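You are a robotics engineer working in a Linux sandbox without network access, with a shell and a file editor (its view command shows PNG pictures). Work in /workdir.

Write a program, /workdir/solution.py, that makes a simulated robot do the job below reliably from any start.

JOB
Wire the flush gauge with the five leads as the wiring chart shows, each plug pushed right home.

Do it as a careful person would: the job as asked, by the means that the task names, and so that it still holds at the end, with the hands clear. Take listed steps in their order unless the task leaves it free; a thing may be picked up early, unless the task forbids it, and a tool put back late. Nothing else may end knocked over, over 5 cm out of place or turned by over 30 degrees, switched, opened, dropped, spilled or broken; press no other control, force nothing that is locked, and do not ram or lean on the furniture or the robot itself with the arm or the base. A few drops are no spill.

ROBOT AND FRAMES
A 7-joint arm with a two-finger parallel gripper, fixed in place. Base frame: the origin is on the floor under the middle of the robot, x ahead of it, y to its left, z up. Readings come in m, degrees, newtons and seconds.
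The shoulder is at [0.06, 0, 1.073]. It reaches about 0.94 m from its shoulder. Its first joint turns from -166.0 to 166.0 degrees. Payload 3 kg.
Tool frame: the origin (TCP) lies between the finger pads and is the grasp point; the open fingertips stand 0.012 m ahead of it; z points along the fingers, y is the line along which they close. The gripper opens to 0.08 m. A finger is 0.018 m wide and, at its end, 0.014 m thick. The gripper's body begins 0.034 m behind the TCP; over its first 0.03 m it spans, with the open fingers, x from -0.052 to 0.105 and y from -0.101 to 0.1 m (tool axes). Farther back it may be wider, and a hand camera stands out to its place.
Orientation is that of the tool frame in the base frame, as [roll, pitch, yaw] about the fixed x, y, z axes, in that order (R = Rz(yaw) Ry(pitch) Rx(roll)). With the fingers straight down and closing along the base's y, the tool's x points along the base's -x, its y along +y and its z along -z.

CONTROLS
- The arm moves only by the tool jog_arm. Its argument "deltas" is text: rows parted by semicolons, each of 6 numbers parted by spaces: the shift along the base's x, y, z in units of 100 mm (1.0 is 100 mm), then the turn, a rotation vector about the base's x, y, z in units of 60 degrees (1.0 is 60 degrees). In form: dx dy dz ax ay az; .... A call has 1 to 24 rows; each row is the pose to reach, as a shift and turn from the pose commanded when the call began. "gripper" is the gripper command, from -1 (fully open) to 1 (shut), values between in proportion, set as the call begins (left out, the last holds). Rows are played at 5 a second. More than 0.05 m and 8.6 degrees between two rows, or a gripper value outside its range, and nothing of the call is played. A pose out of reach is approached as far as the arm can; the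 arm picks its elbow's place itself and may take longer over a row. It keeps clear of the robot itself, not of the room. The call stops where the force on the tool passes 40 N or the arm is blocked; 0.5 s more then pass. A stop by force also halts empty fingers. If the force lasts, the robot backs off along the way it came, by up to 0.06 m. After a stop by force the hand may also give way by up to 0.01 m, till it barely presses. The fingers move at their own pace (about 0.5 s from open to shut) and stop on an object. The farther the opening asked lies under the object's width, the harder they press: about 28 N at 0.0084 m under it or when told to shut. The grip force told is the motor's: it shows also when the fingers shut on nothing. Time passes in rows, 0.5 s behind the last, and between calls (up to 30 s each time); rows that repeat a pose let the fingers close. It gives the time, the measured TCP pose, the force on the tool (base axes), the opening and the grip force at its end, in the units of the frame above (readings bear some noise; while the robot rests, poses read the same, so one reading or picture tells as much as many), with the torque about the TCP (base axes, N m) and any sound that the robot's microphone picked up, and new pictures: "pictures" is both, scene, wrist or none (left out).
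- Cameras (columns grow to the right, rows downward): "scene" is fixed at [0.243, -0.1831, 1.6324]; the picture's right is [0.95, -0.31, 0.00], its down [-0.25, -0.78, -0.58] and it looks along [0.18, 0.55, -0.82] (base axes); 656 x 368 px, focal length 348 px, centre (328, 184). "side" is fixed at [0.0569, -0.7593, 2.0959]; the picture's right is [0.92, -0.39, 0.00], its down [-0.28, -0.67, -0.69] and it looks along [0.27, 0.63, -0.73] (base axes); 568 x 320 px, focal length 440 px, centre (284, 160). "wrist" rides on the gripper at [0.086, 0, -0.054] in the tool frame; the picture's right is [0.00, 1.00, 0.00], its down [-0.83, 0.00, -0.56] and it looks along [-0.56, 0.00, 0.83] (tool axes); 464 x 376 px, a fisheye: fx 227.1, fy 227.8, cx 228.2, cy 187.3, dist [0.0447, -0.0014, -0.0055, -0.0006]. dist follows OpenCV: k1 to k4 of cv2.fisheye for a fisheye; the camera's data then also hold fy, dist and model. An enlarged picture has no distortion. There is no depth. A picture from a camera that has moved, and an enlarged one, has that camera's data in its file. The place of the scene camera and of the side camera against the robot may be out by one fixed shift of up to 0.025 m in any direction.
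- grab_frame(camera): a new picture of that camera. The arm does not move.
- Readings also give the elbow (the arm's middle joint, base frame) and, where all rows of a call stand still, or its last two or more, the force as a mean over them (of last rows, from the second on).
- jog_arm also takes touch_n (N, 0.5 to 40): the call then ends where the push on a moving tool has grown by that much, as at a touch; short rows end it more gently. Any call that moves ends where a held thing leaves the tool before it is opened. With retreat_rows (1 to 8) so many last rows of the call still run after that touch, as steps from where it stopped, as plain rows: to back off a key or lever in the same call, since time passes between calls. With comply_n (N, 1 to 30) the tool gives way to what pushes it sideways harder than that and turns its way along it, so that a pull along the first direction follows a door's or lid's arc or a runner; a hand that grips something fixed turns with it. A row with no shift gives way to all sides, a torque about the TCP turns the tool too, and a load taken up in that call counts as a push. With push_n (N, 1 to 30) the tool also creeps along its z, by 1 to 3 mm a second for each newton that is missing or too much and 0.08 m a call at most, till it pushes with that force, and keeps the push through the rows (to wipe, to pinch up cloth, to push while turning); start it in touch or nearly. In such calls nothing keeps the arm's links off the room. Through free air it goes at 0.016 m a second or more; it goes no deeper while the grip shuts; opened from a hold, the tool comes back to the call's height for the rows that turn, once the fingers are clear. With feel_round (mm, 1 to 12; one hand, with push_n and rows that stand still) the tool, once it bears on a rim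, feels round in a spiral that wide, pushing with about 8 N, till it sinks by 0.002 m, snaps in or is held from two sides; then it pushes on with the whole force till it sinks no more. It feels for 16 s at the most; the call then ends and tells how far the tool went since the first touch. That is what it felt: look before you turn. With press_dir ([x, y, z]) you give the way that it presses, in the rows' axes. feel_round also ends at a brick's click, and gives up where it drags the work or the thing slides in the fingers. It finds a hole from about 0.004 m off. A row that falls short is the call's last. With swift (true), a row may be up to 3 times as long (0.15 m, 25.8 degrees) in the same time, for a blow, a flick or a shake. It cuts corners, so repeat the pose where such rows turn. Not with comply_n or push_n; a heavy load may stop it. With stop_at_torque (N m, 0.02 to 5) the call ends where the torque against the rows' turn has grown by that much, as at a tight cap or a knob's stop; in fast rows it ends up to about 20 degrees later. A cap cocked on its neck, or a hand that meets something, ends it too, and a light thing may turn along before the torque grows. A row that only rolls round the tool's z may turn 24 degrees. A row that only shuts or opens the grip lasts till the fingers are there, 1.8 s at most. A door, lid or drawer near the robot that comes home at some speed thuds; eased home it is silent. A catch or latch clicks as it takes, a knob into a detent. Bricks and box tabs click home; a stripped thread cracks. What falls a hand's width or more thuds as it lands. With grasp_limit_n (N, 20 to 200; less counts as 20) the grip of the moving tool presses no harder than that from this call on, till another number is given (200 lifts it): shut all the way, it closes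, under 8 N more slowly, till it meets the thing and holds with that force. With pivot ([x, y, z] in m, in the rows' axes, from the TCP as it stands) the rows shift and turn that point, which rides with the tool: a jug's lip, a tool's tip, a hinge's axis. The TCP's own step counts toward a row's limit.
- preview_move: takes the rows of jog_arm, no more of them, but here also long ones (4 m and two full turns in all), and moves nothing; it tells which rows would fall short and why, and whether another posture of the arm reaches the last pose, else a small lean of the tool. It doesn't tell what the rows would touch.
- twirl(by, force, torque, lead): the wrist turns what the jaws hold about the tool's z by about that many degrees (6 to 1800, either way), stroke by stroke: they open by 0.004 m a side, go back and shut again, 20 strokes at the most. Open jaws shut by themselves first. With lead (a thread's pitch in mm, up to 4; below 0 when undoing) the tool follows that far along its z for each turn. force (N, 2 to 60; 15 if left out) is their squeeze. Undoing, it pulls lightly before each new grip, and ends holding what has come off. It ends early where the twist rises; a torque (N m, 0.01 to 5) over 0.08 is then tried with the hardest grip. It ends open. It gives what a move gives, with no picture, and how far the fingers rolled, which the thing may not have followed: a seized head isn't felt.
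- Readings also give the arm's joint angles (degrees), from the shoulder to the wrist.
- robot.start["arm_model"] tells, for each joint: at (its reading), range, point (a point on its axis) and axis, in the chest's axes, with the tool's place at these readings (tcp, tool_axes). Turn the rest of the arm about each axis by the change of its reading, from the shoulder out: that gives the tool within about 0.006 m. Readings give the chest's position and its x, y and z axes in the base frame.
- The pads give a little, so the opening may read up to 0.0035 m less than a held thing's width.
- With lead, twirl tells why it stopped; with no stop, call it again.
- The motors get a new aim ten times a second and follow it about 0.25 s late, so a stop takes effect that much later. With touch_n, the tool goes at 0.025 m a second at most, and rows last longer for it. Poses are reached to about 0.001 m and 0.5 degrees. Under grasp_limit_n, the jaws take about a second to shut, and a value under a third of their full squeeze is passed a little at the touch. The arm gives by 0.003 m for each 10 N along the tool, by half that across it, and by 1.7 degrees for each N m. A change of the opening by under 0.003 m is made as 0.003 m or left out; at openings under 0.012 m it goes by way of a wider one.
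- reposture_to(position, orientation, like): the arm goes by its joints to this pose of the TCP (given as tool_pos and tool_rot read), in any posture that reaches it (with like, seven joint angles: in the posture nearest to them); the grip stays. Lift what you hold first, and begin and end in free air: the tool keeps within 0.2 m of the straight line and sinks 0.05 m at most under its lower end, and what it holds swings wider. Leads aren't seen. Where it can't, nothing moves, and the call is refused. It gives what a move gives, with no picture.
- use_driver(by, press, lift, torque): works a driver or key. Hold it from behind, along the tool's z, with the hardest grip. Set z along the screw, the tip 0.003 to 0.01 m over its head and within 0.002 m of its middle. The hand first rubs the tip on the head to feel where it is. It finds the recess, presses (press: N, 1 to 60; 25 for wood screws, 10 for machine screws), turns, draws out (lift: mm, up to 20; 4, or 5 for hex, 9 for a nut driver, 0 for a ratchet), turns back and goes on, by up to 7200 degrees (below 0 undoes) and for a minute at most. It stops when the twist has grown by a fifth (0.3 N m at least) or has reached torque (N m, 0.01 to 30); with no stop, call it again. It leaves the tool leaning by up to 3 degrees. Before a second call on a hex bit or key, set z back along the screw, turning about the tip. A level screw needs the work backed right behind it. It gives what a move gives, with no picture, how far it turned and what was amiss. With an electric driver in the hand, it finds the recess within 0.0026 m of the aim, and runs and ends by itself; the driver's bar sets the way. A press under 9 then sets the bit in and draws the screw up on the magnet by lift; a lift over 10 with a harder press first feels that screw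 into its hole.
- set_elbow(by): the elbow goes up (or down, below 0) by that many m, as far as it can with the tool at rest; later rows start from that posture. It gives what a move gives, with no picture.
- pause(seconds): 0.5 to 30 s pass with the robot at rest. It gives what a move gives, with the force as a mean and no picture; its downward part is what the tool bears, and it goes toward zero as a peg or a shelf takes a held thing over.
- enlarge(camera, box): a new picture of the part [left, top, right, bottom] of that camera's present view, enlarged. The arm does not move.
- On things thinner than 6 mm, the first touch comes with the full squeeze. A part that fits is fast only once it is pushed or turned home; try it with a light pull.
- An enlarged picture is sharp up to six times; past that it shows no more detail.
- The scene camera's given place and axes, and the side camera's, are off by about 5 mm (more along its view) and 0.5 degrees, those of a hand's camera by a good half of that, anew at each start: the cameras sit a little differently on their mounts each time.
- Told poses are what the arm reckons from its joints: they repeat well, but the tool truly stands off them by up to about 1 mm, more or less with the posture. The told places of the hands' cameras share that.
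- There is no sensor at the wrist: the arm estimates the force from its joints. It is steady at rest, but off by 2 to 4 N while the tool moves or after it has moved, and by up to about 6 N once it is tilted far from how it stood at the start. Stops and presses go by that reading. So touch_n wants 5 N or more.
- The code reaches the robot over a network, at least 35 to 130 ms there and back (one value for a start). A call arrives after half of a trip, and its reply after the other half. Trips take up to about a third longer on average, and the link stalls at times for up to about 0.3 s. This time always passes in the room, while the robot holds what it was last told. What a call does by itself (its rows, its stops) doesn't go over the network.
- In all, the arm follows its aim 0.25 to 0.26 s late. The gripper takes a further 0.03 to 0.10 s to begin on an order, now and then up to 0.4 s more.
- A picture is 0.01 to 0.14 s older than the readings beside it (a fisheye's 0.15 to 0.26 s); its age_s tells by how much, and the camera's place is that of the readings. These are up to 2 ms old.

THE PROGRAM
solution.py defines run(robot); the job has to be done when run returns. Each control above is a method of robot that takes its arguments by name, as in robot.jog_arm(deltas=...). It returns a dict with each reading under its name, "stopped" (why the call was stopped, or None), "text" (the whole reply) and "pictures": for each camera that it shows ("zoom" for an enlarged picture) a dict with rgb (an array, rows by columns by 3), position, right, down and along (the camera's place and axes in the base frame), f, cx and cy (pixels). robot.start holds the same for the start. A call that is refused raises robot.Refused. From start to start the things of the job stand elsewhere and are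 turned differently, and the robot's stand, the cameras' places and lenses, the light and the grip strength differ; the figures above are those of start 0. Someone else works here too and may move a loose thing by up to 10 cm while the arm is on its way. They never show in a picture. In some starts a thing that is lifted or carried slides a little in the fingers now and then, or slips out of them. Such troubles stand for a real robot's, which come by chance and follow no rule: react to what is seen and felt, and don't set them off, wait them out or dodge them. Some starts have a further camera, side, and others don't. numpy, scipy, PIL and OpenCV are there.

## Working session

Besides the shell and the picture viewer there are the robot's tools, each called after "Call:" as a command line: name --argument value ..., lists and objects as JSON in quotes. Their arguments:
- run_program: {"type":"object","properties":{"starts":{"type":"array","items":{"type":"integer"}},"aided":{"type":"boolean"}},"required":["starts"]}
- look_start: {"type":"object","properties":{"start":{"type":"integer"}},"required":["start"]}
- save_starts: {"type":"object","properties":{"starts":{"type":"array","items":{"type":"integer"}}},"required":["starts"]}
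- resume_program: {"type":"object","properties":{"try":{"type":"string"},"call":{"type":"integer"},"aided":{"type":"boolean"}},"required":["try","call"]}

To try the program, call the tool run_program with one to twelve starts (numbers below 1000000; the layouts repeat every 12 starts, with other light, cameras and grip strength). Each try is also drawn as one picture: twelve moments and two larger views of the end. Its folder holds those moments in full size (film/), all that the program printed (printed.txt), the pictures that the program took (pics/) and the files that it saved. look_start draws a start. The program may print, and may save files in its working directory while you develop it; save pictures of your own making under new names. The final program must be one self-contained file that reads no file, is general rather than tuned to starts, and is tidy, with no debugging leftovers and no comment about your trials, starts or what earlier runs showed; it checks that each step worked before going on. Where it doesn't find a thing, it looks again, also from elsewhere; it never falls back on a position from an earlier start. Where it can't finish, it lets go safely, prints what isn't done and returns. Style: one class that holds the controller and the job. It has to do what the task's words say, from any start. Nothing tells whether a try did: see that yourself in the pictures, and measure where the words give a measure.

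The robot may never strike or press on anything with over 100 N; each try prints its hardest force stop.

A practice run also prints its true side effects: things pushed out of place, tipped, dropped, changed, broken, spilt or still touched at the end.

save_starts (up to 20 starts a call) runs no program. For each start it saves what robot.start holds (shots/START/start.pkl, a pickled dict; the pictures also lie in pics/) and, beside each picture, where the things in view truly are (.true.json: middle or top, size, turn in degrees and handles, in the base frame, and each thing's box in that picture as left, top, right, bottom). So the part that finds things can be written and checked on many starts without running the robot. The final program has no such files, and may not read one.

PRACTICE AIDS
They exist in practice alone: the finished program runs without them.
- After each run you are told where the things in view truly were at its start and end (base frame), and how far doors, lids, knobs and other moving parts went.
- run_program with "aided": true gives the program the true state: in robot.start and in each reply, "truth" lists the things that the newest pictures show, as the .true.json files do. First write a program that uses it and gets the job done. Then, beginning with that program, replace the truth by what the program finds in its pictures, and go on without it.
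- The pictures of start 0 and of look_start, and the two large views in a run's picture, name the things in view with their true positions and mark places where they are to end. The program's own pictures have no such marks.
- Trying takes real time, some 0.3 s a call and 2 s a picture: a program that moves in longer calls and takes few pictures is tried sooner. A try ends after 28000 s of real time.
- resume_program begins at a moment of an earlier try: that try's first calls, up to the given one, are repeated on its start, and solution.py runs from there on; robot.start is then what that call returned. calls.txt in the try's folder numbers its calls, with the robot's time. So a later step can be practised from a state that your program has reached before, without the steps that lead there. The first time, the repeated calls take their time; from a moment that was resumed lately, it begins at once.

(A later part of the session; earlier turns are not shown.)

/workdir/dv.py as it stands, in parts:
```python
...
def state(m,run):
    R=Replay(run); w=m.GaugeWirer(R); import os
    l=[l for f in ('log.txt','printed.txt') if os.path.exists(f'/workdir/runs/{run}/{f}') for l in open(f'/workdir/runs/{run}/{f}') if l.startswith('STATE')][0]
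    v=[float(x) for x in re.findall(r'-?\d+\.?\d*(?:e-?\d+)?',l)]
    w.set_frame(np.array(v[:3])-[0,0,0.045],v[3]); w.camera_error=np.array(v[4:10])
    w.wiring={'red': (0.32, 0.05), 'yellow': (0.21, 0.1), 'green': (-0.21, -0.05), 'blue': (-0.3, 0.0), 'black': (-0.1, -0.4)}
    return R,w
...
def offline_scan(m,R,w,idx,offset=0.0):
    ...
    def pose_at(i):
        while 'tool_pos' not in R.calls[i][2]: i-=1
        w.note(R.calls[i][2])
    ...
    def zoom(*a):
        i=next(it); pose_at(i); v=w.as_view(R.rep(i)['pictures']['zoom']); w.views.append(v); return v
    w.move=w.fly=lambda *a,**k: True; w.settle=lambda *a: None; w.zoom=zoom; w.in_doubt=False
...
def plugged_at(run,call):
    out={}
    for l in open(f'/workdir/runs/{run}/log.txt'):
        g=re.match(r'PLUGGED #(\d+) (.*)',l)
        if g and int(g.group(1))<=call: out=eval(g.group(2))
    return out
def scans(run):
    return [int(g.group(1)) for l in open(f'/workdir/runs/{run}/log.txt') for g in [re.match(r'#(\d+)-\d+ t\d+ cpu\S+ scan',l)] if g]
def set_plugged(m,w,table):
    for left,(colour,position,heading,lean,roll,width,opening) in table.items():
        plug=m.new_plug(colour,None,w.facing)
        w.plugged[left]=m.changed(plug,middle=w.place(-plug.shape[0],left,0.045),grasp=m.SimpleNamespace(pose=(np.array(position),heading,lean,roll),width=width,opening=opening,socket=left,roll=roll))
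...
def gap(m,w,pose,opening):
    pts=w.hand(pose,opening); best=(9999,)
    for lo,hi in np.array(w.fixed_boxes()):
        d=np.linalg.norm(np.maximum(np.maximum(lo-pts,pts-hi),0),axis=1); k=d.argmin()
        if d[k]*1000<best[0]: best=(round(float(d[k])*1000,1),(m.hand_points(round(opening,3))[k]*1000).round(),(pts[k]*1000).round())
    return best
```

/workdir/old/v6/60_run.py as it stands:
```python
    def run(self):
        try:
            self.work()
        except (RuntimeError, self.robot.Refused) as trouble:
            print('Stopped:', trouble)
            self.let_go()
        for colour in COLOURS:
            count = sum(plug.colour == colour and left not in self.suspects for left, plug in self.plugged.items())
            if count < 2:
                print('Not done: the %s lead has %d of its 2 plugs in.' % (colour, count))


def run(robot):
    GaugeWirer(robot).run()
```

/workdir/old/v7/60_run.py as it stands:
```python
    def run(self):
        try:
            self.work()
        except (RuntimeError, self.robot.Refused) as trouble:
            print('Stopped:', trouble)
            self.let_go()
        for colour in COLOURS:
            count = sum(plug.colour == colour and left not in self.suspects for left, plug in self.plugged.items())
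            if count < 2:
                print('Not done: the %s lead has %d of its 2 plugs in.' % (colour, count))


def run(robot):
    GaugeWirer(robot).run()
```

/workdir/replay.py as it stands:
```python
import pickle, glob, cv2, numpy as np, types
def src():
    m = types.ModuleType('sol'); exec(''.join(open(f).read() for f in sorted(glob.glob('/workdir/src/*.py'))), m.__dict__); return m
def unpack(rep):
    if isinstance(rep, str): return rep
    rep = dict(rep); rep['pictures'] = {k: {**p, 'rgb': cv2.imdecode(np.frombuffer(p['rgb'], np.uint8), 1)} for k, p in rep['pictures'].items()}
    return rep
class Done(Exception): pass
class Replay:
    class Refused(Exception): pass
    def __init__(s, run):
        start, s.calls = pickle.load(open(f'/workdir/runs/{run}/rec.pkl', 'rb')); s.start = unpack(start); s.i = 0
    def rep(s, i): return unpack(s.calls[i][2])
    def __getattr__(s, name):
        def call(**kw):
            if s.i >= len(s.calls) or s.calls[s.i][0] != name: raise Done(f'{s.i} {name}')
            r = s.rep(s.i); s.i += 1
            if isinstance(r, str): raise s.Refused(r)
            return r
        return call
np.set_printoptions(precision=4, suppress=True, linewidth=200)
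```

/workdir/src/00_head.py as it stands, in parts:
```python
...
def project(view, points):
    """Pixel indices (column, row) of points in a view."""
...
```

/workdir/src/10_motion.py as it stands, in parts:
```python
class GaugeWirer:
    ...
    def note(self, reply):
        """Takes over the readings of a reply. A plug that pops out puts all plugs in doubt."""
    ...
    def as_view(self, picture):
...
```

View /workdir/runs/045_start322/film.png

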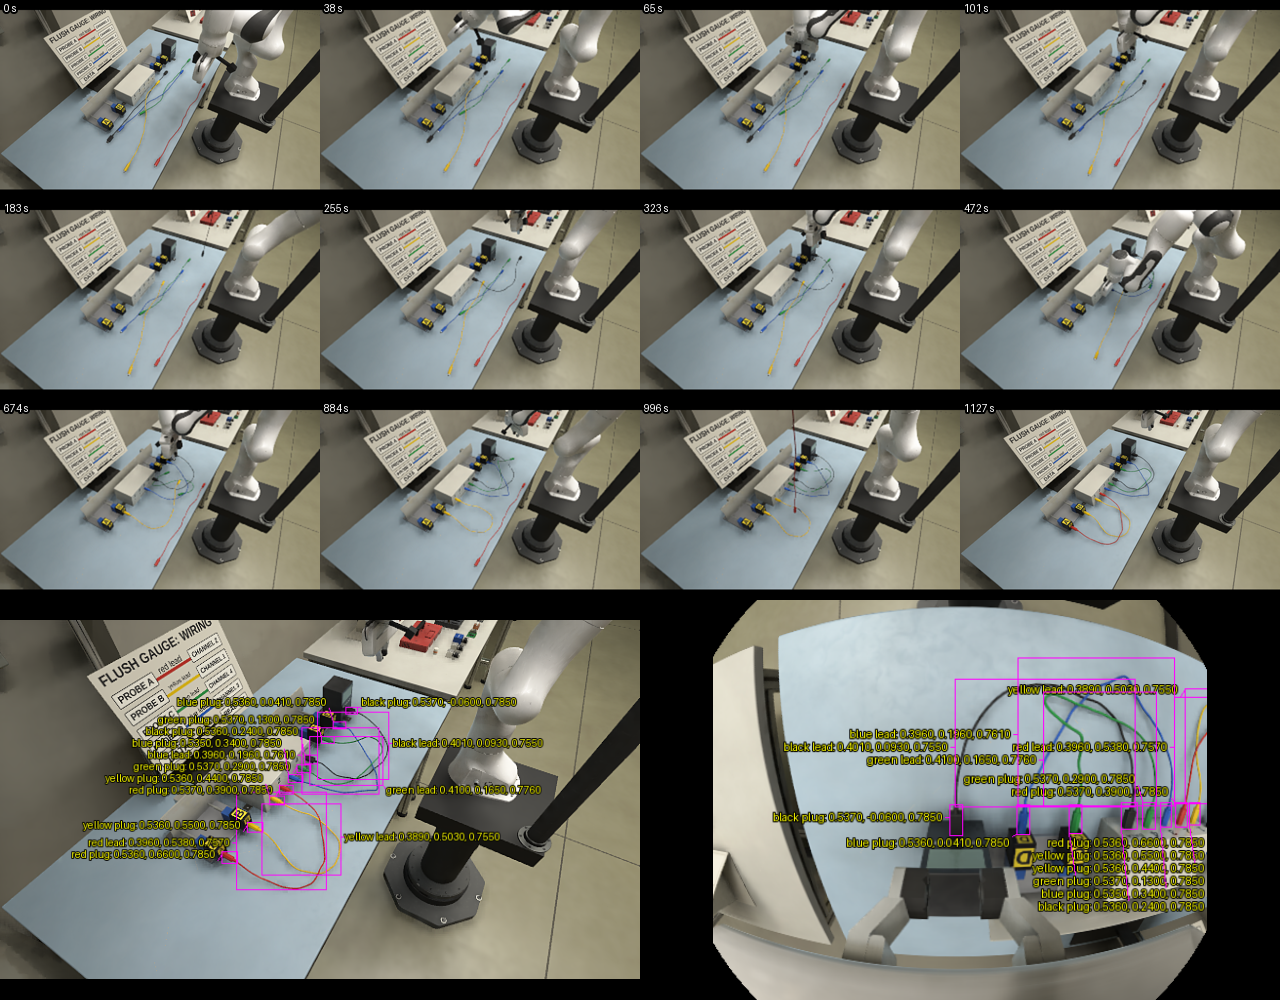

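```bash
cd /workdir; cat > t_gap.py <<'EOF'
from dv import *; import sys,glob
m=src()
for d in sorted(glob.glob('runs/'+sys.argv[1])):
    run=d[5:]; call=scans(run)[-1]; R,w=state(m,run); set_plugged(m,w,plugged_at(run,call))
    if len(w.plugged)<10: continue
    out={}
    for i in range(call,len(R.calls)):
        n,kw,rep=R.calls[i]
        if 'tool_pos' in rep: w.note(rep)
        if n=='enlarge' and kw['box'][2]-kw['box'][0]<200:
            v=w.as_view(R.rep(i)['pictures']['zoom']); c=np.array(v.rgb.shape[1::-1])/2
            left=min(w.plugged,key=lambda l:np.linalg.norm(m.project(v,w.plugged[l].middle)-c))
            w.zoom=lambda *a:v; out[left]=w.gap(left)*1000
    print(run[9:],' '.join('%5.1f'%out.get(l,99) for l in m.SOCKETS),flush=True)
EOF
echo "    A     B     1     2     3     4    DATA   C     D    RO"; (python t_gap.py '045_*' > /tmp/g1 &  python t_gap.py '041_*' > /tmp/g2; wait); cat /tmp/g1 /tmp/g2
```

```text
    A     B     1     2     3     4    DATA   C     D    RO
312  99.0  99.0  99.0  99.0  99.0  99.0  99.0  99.0  99.0  99.0
313  -0.9  -0.4  -0.7  -0.7  -0.4  -0.4  -0.0  -0.7  -0.5  -0.0
314  -0.4  -1.1  -1.0  -0.7  -1.0  -0.7  -0.4  -1.0  -0.7   0.1
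315  -0.1  -0.4  -0.0  -0.0   0.5  -0.4   0.3  -0.4  -0.5  -0.0
316  -0.7  -1.0  -0.7  -0.7  -0.5  -0.7  -0.0  -0.5   0.2   0.6
317   1.0  -0.4  -0.4  -0.4   0.1  -0.4   0.0  -0.7  -0.4  -0.4
318   0.6  -0.1   0.3   0.5  -0.1  -0.1   0.6  -0.4  -0.1   0.7
319   0.3  -0.0   0.3  -0.4   0.0  -0.1   0.9  -0.4  -0.8   0.0
320  -0.4   0.5  -0.4  -0.1  -0.4  -0.3   0.0  -0.4  -0.5   0.3
321   0.9  -0.4   0.5   0.3  -0.4   0.1   0.6   0.2  -0.5   0.5
322   0.3  -0.1  -0.1  -0.7   0.9  -0.1   0.6  -0.4   0.3   0.9
323  -1.0  -0.3   0.0   0.3   0.0   0.0   0.3  -0.1  -0.4   0.3
300   0.5  -0.4  -0.4  -0.1  -0.4  -0.4  -0.0  -0.9  -0.8   0.0
301  -0.3  -0.4  -0.1  -0.7  -0.5  -0.7  -0.1  -1.0  -1.4  -0.5
302  -0.7  -0.1  -0.7  -0.3   0.0  -0.1   0.3  -0.1  -0.1   0.6
303  99.0  99.0  99.0  99.0  99.0  99.0  99.0  99.0  99.0  99.0
304  -1.1  -0.7  -1.4  -0.8  -0.4  -1.3  -0.4  -0.4  -1.1  -0.4
305  -0.4  -0.1  -0.1  -0.1  -0.1  -0.1   0.9  -0.1  -0.7   0.3
306  -1.7  -1.7  -1.4  -1.7  -1.4  -1.7  -0.7  -1.0  -1.7  -0.2
307  -0.4  -0.7  -0.7  -0.5  -0.4  -0.7  -0.0  -0.7  -1.4  -0.7
308   0.9  -0.7  -0.4  -0.4  -0.1  -0.4   0.9   0.1  -0.1   1.3
309  -0.4  -0.4  -0.4  -0.1  -1.0  -0.7  -0.3  -0.1  -0.7   0.6
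311  -1.3  -1.0  -0.7  -0.1  -0.7  -0.7   0.3  -0.4  -0.1   0.3
```

```bash
cd /workdir; wc -l src/*.py; cat src/50_job.py
```

```text
  333 src/00_head.py
  164 src/10_motion.py
   96 src/20_gauge.py
   73 src/25_chart.py
  123 src/30_bench.py
  286 src/40_plan.py
  296 src/50_job.py
   15 src/60_run.py
 1386 total
    # ------------------------------------------------------------------ handling

    def sweep(self, poses, **options):
        """Takes what is held through poses, each as near as the arm gets; tells whether it got to the last."""
        return self.follow([self.within_reach(pose) for pose in poses], **options)

    def carry(self, goal, lowest, **options):
        """Takes what is held up, across and down to a pose, no higher than it takes to clear the gauge."""
        heights = self.heights()
        for height in np.arange(lowest, CLEAR_HEIGHT, 0.02):
            start, end = (raised(pose, max(height - self.in_gauge(pose[0])[2], 0.0)) for pose in (self.pose(), goal))
            across = [self.within_reach(pose) for pose in between(start, end, 0.025)]
            if all(self.fits(raised(pose, -0.012), self.width + 0.01, heights) for pose in across):
                break
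        way = between(self.pose(), start, 0.015) + [start] + across + [end] + between(end, goal, 0.015)
        if not self.follow(way, **options):
            raise RuntimeError('what was held did not get to its place')

    def hoist(self, colour, grasp):
        """Lifts a lead slowly until it hangs free over the middle of the bench.

        Nothing that it brings along can fall off there. Where it catches it is let down a little and lifted once more.
        """
        depth, left, _ = self.in_gauge(self.position)
        angles = self.heading, max(self.lean, 14.0), 0.0
        top = self.place(-0.16, left, LIFT), *angles
        self.move_by(0.025 * UP, 0.01)
        for force in (6.0, min(6.0 + 1.5 * len(self.tried[colour]), 15.0)):
            clear = raised(self.pose(), 0.02)
            bend = self.place(np.clip(depth, -0.16, -0.08), left, max(self.in_gauge(clear[0])[2], 0.25)), *angles
            way = [clear] + between(clear, bend, 0.03) + between(bend, top, 0.035)
            free = self.sweep(way, touch_n=force if self.plugged else 15.0)
            self.keep_hold(grasp)
            if free:
                return
            self.in_doubt = True
            self.move_by(-np.clip(self.in_gauge(self.position)[2] - 0.1, 0.0, 0.06) * UP, 0.015)
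        raise RuntimeError('the %s lead is caught' % colour)

    def glide(self, goal):
        """Takes a hanging lead to a pose in legs that start and stop gently, so that it hardly swings."""
        start, phases = self.pose(), np.linspace(0.0, 1.0, 24)[1:]
        legs = 1 + int(max(np.linalg.norm(goal[0] - start[0]) / 0.3, abs(goal[1] - start[1]) / 80.0))
        eased = phases - np.sin(2.0 * np.pi * phases) / (2.0 * np.pi)
        return all(self.sweep(blend(start, goal, (leg + eased) / legs)) for leg in range(legs))

    def draw_out(self, colour, grasp):
        """Lifts a lead clear of the others and lays it along the bench on top of them, its far plug first."""
        landing = self.landing(colour, grasp.socket)[1]
        self.landings[colour].append((landing.middle, 0.3))
        self.hoist(colour, grasp)
        line = self.lay_line(landing)
        arc = [pose for leg in zip(line[1:], line[2:]) for pose in between(*leg, 0.012)]
        if not (self.glide(line[0]) and self.sweep(between(*line[:2], 0.004) + line[1:2] * 5) and self.sweep(arc)):
            raise RuntimeError('the %s lead was stopped on its way' % colour)
        self.keep_hold(grasp)

    def lower(self, pose):
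        """Comes straight down to a pose. Where it meets something it stops and lets off the pressure."""
        free = all(self.move(raised(pose, rise), step, touch_n=7.0) for rise, step in ((0.006, 0.005), (0.0, 0.0008)))
        low = self.position[2]
        if not free or low > pose[0][2] + 0.0006:
            for _ in range(8):
                self.nudge(0.0006 * UP, 1)
                if self.position[2] > low + 0.0003:
                    break

    def let_go(self, room=0.009, back=0.0):
        """Opens the fingers by some room, draws them back from the gauge and raises the hand."""
        self.grip(min(self.width + room, 0.08))
        if back > 0.0:
            self.move_by(-back * self.frame[0], 0.004)
        self.move_by(0.05 * UP, 0.012)

    def approach(self, pose, rise, **options):
        """Brings the empty hand from above to some height over a pose; tells whether the arm can make that pose.

        Where there is room, a hand that is to lean far comes down upright, which keeps the shoulder facing it.
        """
        low = raised(pose, rise)
        upright = *low[:2], 0.0, 0.0
        roomy = self.strain(upright) < 0.6 and self.fits(raised(upright, -0.015), 0.05, self.heights())
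        via = upright if pose[2] > 21.0 and roomy else low
        if not self.fly(raised(via, CLEAR_HEIGHT - self.in_gauge(via[0])[2])):
            return False
        way = self.robot.preview_move(deltas=self.rows(between(self.pose(), via, 0.03) + between(via, pose, 0.03)))
        return 'would fall short' not in way['text'] and self.follow([via, low], **options)

    def hover(self, grasp):
        """Brings the open hand over a grasp."""
        if not self.approach(grasp.pose, 0.05, gripper=1.0 - grasp.opening / 0.04):
            raise RuntimeError('the arm cannot make the grasp')

    def aim(self, plug, grasp):
        """Looks at a loose plug from its side and from over its grasp; returns both as they are now."""
        side = self.side_view(plug)
        self.hover(grasp)
        seen = self.sight(plug, side)
        if seen.score < 0.5:
            if sum(np.linalg.norm(position - grasp.pose[0]) < 0.012 for position in self.tried[plug.colour]) < 2:
                raise RuntimeError('the %s plug is no longer where it was' % plug.colour)
            seen = plug
        seen = changed(seen, shape=plug.shape)
        self.loose = [seen if other is plug else other for other in self.loose]
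        grasps = [(cost + 0.02 * abs(other.pose[2] - grasp.pose[2]), other)
                  for cost, other in self.plug_grasps(seen, self.surroundings(seen), grasp.socket)]
        if not grasps:
            self.tried[plug.colour] += [grasp.pose[0]] * 2
            raise RuntimeError('the %s plug cannot be taken as it lies' % plug.colour)
        best = min(grasps, key=FIRST)[1]
        heading = self.heading + wrap(best.pose[1] - self.heading)
        return seen, changed(best, pose=(best.pose[0], heading, *best.pose[2:]))

    def take(self, grasp, feel=0.0):
        """Comes down to a grasp, or a little farther to feel for the bench, and shuts the fingers."""
        self.move(raised(grasp.pose, 0.05))
        self.lower(raised(grasp.pose, -feel))
        if self.position[2] - grasp.pose[0][2] > 0.005:
            raise RuntimeError('something is in the way of the fingers')
        self.grip(0.0)

    def holds(self, width):
        """Tells whether the fingers press on something of a width."""
        return self.reply['gripper_force'] > 10.0 and -0.0025 < self.width - width < 0.001

    def keep_hold(self, grasp):
        if not self.holds(grasp.width):
            raise RuntimeError('the fingers do not hold what they should')

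    def lay(self, colour):
        """Lays what is held in a clear place, coming from behind so that its cord trails."""
        pose = self.resting_pose(colour)
        self.carry(self.within_reach((pose[0] + 0.07 * (UP - ahead(pose[1])), *pose[1:])), 0.06)
        self.move(raised(pose, 0.012), 0.006, touch_n=7.0)
        self.lower(pose)
        self.let_go(0.025)

    def tip_over(self, colour):
        """Rolls a flat plug that is held on its edge past its balance and lets it down, to each side in turn."""
        pose = raised(self.resting_pose(colour), 0.04)
        self.carry(pose, 0.15)
        heights, side = self.heights(self.loose), (-1) ** len(self.tried[colour])
        for roll in (40.0 * side, -40.0 * side, 20.0 * side):
            if self.strain((*pose[:3], roll)) < 0.9 and self.fits((*pose[:3], roll), 0.04, heights):
                self.move((*pose[:3], roll), touch_n=7.0)
                break
        self.grip(0.04)
        self.move(raised(pose, 0.05), 0.01)

    def push(self, force):
        """Pushes the held plug on and lets off the pressure; returns how far it went."""
        start, stroke = self.position, 0.012
        unstopped = self.move_by(stroke * self.frame[0], 0.001, touch_n=force)
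        gone = (self.position - start) @ self.frame[0]
        if unstopped:
            self.nudge((gone - stroke) * self.frame[0], 1)
        return gone

    def insert(self, home, grasp, heights):
        """Pushes the held plug to a pose; tells whether it snapped home.

        A pin that meets the rim feels for the hole. One that jams is rocked, first the way that its height suggests.
        """
        self.snapped = False
        self.move((home[0] - PIN / 2 * self.frame[0], *home[1:]), 0.0015, touch_n=8.0)
        begun = self.snapped or (home[0] - self.position) @ self.frame[0] < PIN - 0.0014 and self.push(20.0) > 0.001
        if not begun and not self.snapped:
            self.nudge(0.0 * UP, 5, push_n=20.0, feel_round=5.0, press_dir=self.frame[0].tolist())
        mouth = self.place(0.0, grasp.socket, SOCKET_HEIGHT)
        lever = (self.position - mouth) @ self.axes
        for rock in np.copysign(5.0, self.position[2] - home[0][2] - 0.0005) * np.array([1, 2, 3, -1, -2, 0]):
            angles = home[1], home[2] + rock, home[3]
            pose = mouth + attitude(*angles) @ lever, *angles
            if not self.snapped and self.fits(pose, grasp.width, heights):
                self.move(pose, 0.002)
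                self.push(22.0 if rock else 26.0)
                lever = (self.position - mouth) @ self.axes
        return self.snapped

    def pull_out(self, grasp):
        """Draws the held plug straight back out of its socket."""
        doubt = self.in_doubt
        self.move_by(-0.028 * self.frame[0], 0.002)
        self.in_doubt = True
        self.keep_hold(grasp)
        self.in_doubt = doubt
        del self.plugged[grasp.socket]

    def plug_in(self, plug, grasp, taken):
        """Carries a plug that was taken at a pose to its socket and pushes it home. A first plug draws its lead out."""
        self.keep_hold(grasp)
        left = grasp.socket
        if len(self.free_sockets(plug.colour)) == 2:
            self.draw_out(plug.colour, grasp)
        before, home = (self.lined_up(plug, taken, left, gap, grasp.roll) for gap in (PIN + 0.018, 0.0))
        self.carry(raised(before, 0.015), 0.105)
        self.move(before, 0.01)
        self.keep_hold(grasp)
        middle, heights = self.place(-plug.shape[0], left, SOCKET_HEIGHT), self.heights()
        self.plugged[left] = changed(new_plug(plug.colour, middle, self.facing), grasp=changed(grasp, pose=home))
        if not self.insert(home, grasp, heights):
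            self.pull_out(grasp)
            raise RuntimeError('the %s plug did not go home' % plug.colour)
        self.tried[plug.colour] = []
        self.let_go(back=(self.position - home[0]) @ self.frame[0] + 0.002)

    def put_away(self, colour):
        """Ends a step that failed: what is still carried is laid on the bench, if need be from another posture."""
        if self.width > 0.002 and self.reply['gripper_force'] > 10.0 and self.in_gauge(self.position)[2] > 0.03:
            for _ in range(2):
                try:
                    return self.lay(colour)
                except RuntimeError:
                    left = 0.8 * self.in_gauge(self.position)[1]
                    self.fly((self.place(-0.16, left, CLEAR_HEIGHT), self.facing, 0.0, 0.0))
            self.lower(self.grasp_at(self.position, self.heading, self.lean, 0.0, 0.0, 0.002).pose)
        return self.let_go(0.02)

    # ------------------------------------------------------------------ the steps

    def connect(self, plug, grasp):
        """Takes a loose plug and plugs it in. A flat plug that stands on its edge is only tipped over."""
        plug, grasp = self.aim(plug, grasp)
        self.take(grasp)
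        if plug.shape == FLAT and self.holds(2.0 * ON_EDGE[1]):
            self.tip_over(plug.colour)
        else:
            self.plug_in(plug, grasp, self.pose())

    def take_cord(self, grasp):
        self.hover(grasp)
        self.take(grasp, 0.0015)
        self.keep_hold(grasp)

    def drag(self, plug, grasp):
        """Draws a cord low over the bench, so that its plug slides to where it can be taken."""
        goal = self.drag_goal(plug, grasp.pose)
        self.take_cord(grasp)
        self.move_by(0.02 * UP, 0.005)
        start = self.pose()
        if not self.move(raised(goal, 0.02), 0.005, touch_n=7.0 if self.plugged else 15.0):
            self.in_doubt = True
            self.move(*blend(self.pose(), start, [0.4]), 0.005)
        self.move_by(-0.008 * UP, 0.004, touch_n=10.0)
        self.let_go(0.025)

    def fetch(self, plug, grasp):
        """Takes a lead by its cord, lifts it clear and lays it out where its plugs can be taken."""
        self.take_cord(grasp)
        self.draw_out(plug.colour, grasp)
        self.lay(plug.colour)

    def replug(self, plug, grasp):
        """Draws a plug out of its socket and plugs it in anew: to get it home, or to lay its lead out elsewhere."""
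        shift, landings = -self.suspects.get(grasp.socket, 0.0) * self.frame[0], self.landings[plug.colour]
        if grasp.socket not in self.suspects:
            landings.append((landings[-1][0], 3.0))
        self.hover(grasp)
        self.take(changed(grasp, pose=(grasp.pose[0] + shift, *grasp.pose[1:])))
        self.suspects.pop(grasp.socket, None)
        if not self.holds(grasp.width):
            del self.plugged[grasp.socket]
            raise RuntimeError('the %s plug has come out' % plug.colour)
        taken = self.pose()
        self.pull_out(grasp)
        self.plug_in(changed(plug, middle=plug.middle + shift), grasp, taken)

    # ------------------------------------------------------------------ the job

    def step(self, method, plug, grasp):
        """Does a step; tells whether it went well."""
        self.tried[plug.colour].append(grasp.pose[0])
        try:
            method(plug, grasp)
        except (RuntimeError, self.robot.Refused) as trouble:
            print('Trying again:', trouble)
            self.put_away(plug.colour)
            return False
        self.in_doubt |= len(self.plugged) == len(SOCKETS) and method == self.connect
        return True

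    def work(self):
        """Looks at the bench and does the best next step, until all plugs are in and were seen to be home."""
        self.find_gauge()
        self.wiring = self.read_chart(self.read_labels(self.survey_gauge()))
        misses = 0
        for _ in range(60):
            self.scan((0.0, 0.14, -0.14)[misses % 3])
            if len(self.plugged) == len(SOCKETS) and not self.in_doubt and not self.suspects:
                return
            choice = self.choice()
            misses = 0 if choice and self.step(*choice) else misses + 1
            if misses > 12:
                break
        raise RuntimeError('too many steps failed')
```

```bash
cd /workdir; cat src/30_bench.py; cat src/60_run.py
```

```text
    # ------------------------------------------------------------------ the leads

    def map_grid(self):
        """The map's cells as points, at the height of a plug's middle."""
        half = (np.array(MAP_SHAPE) - 1) * MAP_STEP / 2
        middle = self.place(*(MAP_CORNER - half), ROUND[2])
        return plane_grid(middle, -self.frame[1], -self.frame[0], *half[::-1], MAP_STEP)

    def hidden(self, view, grid):
        """Which points of a grid show the gauge, a plug that is in or a finger in a view."""
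        points = grid[1::3, 1::3]
        in_tool = [(place - view.tool_position) @ view.tool_axes for place in (view.origin, points)]
        met = (rays_meet(self.in_gauge(view.origin), self.in_gauge(points), self.fixed_boxes(), 0.003)
               | rays_meet(*in_tool, finger_boxes(view.opening, view.opening), 0.002))
        return cv2.resize(met.astype(np.uint8), grid.shape[1::-1], interpolation=cv2.INTER_NEAREST) > 0

    def map_leads(self, view, grid):
        """A mask for each lead on a piece of the map, and the mask of what was seen."""
        rgb = rectify(view, grid)
        seen = ~np.isnan(rgb[..., 0]) & ~self.hidden(view, grid)
        depth = self.in_gauge(grid[:, :1])[..., 0]
        on_bench = seen & (depth > 0.007 - BENCH_DEPTH)
        rgb[~on_bench] = np.median(rgb[on_bench][::7], 0) if on_bench.any() else 0.0
        shares = likenesses(rgb, cv2.medianBlur(rgb.astype(np.uint8), 61))
        masks = {colour: (share > 0.38) & on_bench for colour, share in shares.items()}
        glaring = ndimage.binary_fill_holes(morph(shares['black'] > 0.3, cv2.MORPH_CLOSE, 3)) & (shares['black'] > 0.12)
        masks['black'] |= morph(glaring & morph(masks['black'], cv2.MORPH_CLOSE, 23), cv2.MORPH_OPEN, 9) & on_bench
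        shaded = distances(np.any([masks[colour] for colour in CHROMA], 0)) < 0.0065
        labels, count = ndimage.label(masks['black'], np.ones((3, 3)))
        masks['black'] &= (np.bincount(labels[~shaded & (depth < 0.0)], minlength=count + 1) > 40)[labels]
        return masks, seen

    def find_plugs(self, masks, grid):
        """The loose plugs on a piece of the map, each with a score."""
        anything = morph(np.any(list(masks.values()), 0), cv2.MORPH_CLOSE, 3)
        for colour, mask in masks.items():
            bridged = morph(mask, cv2.MORPH_CLOSE, 3) | morph(mask, cv2.MORPH_CLOSE, 9) & anything
            for blob in blobs(morph(bridged, cv2.MORPH_OPEN, 11), 130)[:4]:
                score, cell, angle = max(match_plug(bridged, blob, shape) for shape in shapes_of(colour))
                if score > 0.55:
                    yield changed(new_plug(colour, grid[cell], self.facing + angle), score=score)

    def gap(self, left):
        """How far the plug of a socket is seen to stand out from home; NaN if it is not seen there."""
        plug = self.plugged[left]
        guess = changed(plug, middle=plug.middle - 0.004 * self.frame[0])
        seen = fit_plug(guess, self.zoom(guess.middle, 0.04), along=8.0, left=3.0, turn=12.0)
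        plain = seen.score > 0.45 and askew(seen.heading, self.facing) < 5.0
        return (plug.middle - seen.middle) @ self.frame[0] if plain else np.nan

    def scan(self, offset):
        """Maps the cords and the loose plugs from above. While in doubt it also inspects the plugs that are in."""
        grid, inspecting = self.map_grid(), self.in_doubt
        lefts = self.in_gauge(grid[0])[:, 1]
        stations = (np.array([0.41, 0.14, -0.13, -0.4]) + offset)[::1 if self.in_gauge(self.position)[1] > 0.0 else -1]
        nearest = np.full(MAP_SHAPE, np.inf)
        self.cords, self.in_doubt = {colour: np.zeros(MAP_SHAPE, bool) for colour in self.wiring}, False
        found, gaps = [], {}
        for station in stations:
            position = self.place(-0.11, station, 0.29)
            outward = (position - self.shoulder) * (1.0, 1.0, 0.0)
            pose = position - unit(outward) * max(np.linalg.norm(outward) - 0.72, 0.0), self.facing, -12.0, 0.0
            if not (station != stations[0] and self.move(pose, 0.045) or self.fly(pose)):
                self.in_doubt |= inspecting
                continue
            self.settle(0.8)
            if inspecting:
                gaps |= {left: self.gap(left) for left in self.plugged
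                         if stations[abs(stations - left).argmin()] == station}
            view = self.zoom(self.place(-0.165, station, 0.0), 0.23)
            piece = np.s_[:, slice(*np.nonzero(abs(lefts - station) < 0.3)[0][[0, -1]])]
            masks, seen = self.map_leads(view, grid[piece])
            distance = np.where(seen, abs(lefts[piece[1]] - self.in_gauge(view.origin)[1]), np.inf)
            for colour, mask in masks.items():
                np.copyto(self.cords[colour][piece], mask, where=distance < nearest[piece])
            nearest[piece] = np.minimum(nearest[piece], distance)
            found += [(plug.score - np.linalg.norm((plug.middle - view.origin)[:2]), plug)
                      for plug in self.find_plugs(masks, grid[piece])]
        usual = min(np.nanmedian([0.0, *gaps.values()]), 0.001)
        self.suspects |= {left: np.nan_to_num(gap) for left, gap in gaps.items() if not gap < usual + 0.0017}
        self.loose = []
        for _, plug in sorted(found, key=lambda entry: -entry[0]):
            apart = [np.linalg.norm(other.middle - plug.middle) for other in self.loose if other.colour == plug.colour]
            if len(apart) < len(self.free_sockets(plug.colour)) and min(apart, default=1.0) > 0.02:
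                self.loose.append(plug)

    def side_view(self, plug):
        """A picture of a loose plug from its side; None if the hand cannot get there."""
        heights, poses = self.heights(), []
        for turn, lean in itertools.product((90.0, -90.0, 65.0, -65.0, 115.0, -115.0), (14.0, 0.0)):
            heading = self.unwound(plug.middle, plug.heading + turn)[0]
            pose = plug.middle - 0.045 * ahead(heading) + 0.09 * UP, heading, lean, 0.0
            if self.strain(pose) < 0.9 and self.fits(raised(pose, -0.015), 0.08, heights):
                poses.append((self.strain(pose) ** 2 + abs(abs(turn) - 90.0) / 50.0 + (14.0 - lean) / 40.0
                              + 0.001 * abs(heading - self.facing), pose))
        if not poses or not self.approach(min(poses, key=FIRST)[1], 0.0):
            return None
        self.settle()
        return self.zoom(plug.middle, 0.045)

    def rested(self, plug, view):
        """A plug moved along the line of sight until it rests on the bench."""
        ray = plug.middle - view.origin
        return changed(plug, middle=plug.middle + ray / ray[2] * (self.origin[2] + plug.shape[2] - plug.middle[2]))

    def sight(self, plug, side):
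        """A plug as it lies now, seen from behind and from its side. Cords may lift either of its ends."""
        self.settle()
        behind = self.zoom(plug.middle, 0.04)
        level = [fit_plug(self.rested(changed(plug, shape=shape), behind), behind, along=8.0, left=7.0, turn=10.0)
                 for shape in shapes_of(plug.colour)]
        both = []
        for seen in level if side else ():
            seen = fit_plug(fit_plug(seen, side, along=10.0, up=8.0, pitch=20.0), behind, left=3.0, turn=6.0)
            seen = fit_plug(seen, side, along=2.0, up=2.0, pitch=5.0)
            again = fit_plug(seen, behind, left=1.0, up=2.0, turn=2.0)
            middle = (seen.middle + again.middle) / 2
            resting = self.origin[2] + seen.shape[2] + seen.shape[0] * np.radians(abs(seen.pitch))
            if middle[2] < resting + 0.0018:
                middle[2] = resting
            both.append(changed(again, middle=middle, score=min(again.score, seen.score)))
        return max([seen for seen in both if seen.score > 0.5] or level, key=lambda seen: seen.score)

    def run(self):
        """Does the job and tells what is left undone."""
        try:
            self.work()
        except (RuntimeError, self.robot.Refused) as trouble:
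            print('Stopped:', trouble)
            self.let_go()
        for colour in COLOURS:
            count = sum(plug.colour == colour and left not in self.suspects for left, plug in self.plugged.items())
            if count < 2:
                print('Not done: the %s lead has %d of its 2 plugs in.' % (colour, count))


def run(robot):
    GaugeWirer(robot).run()
```

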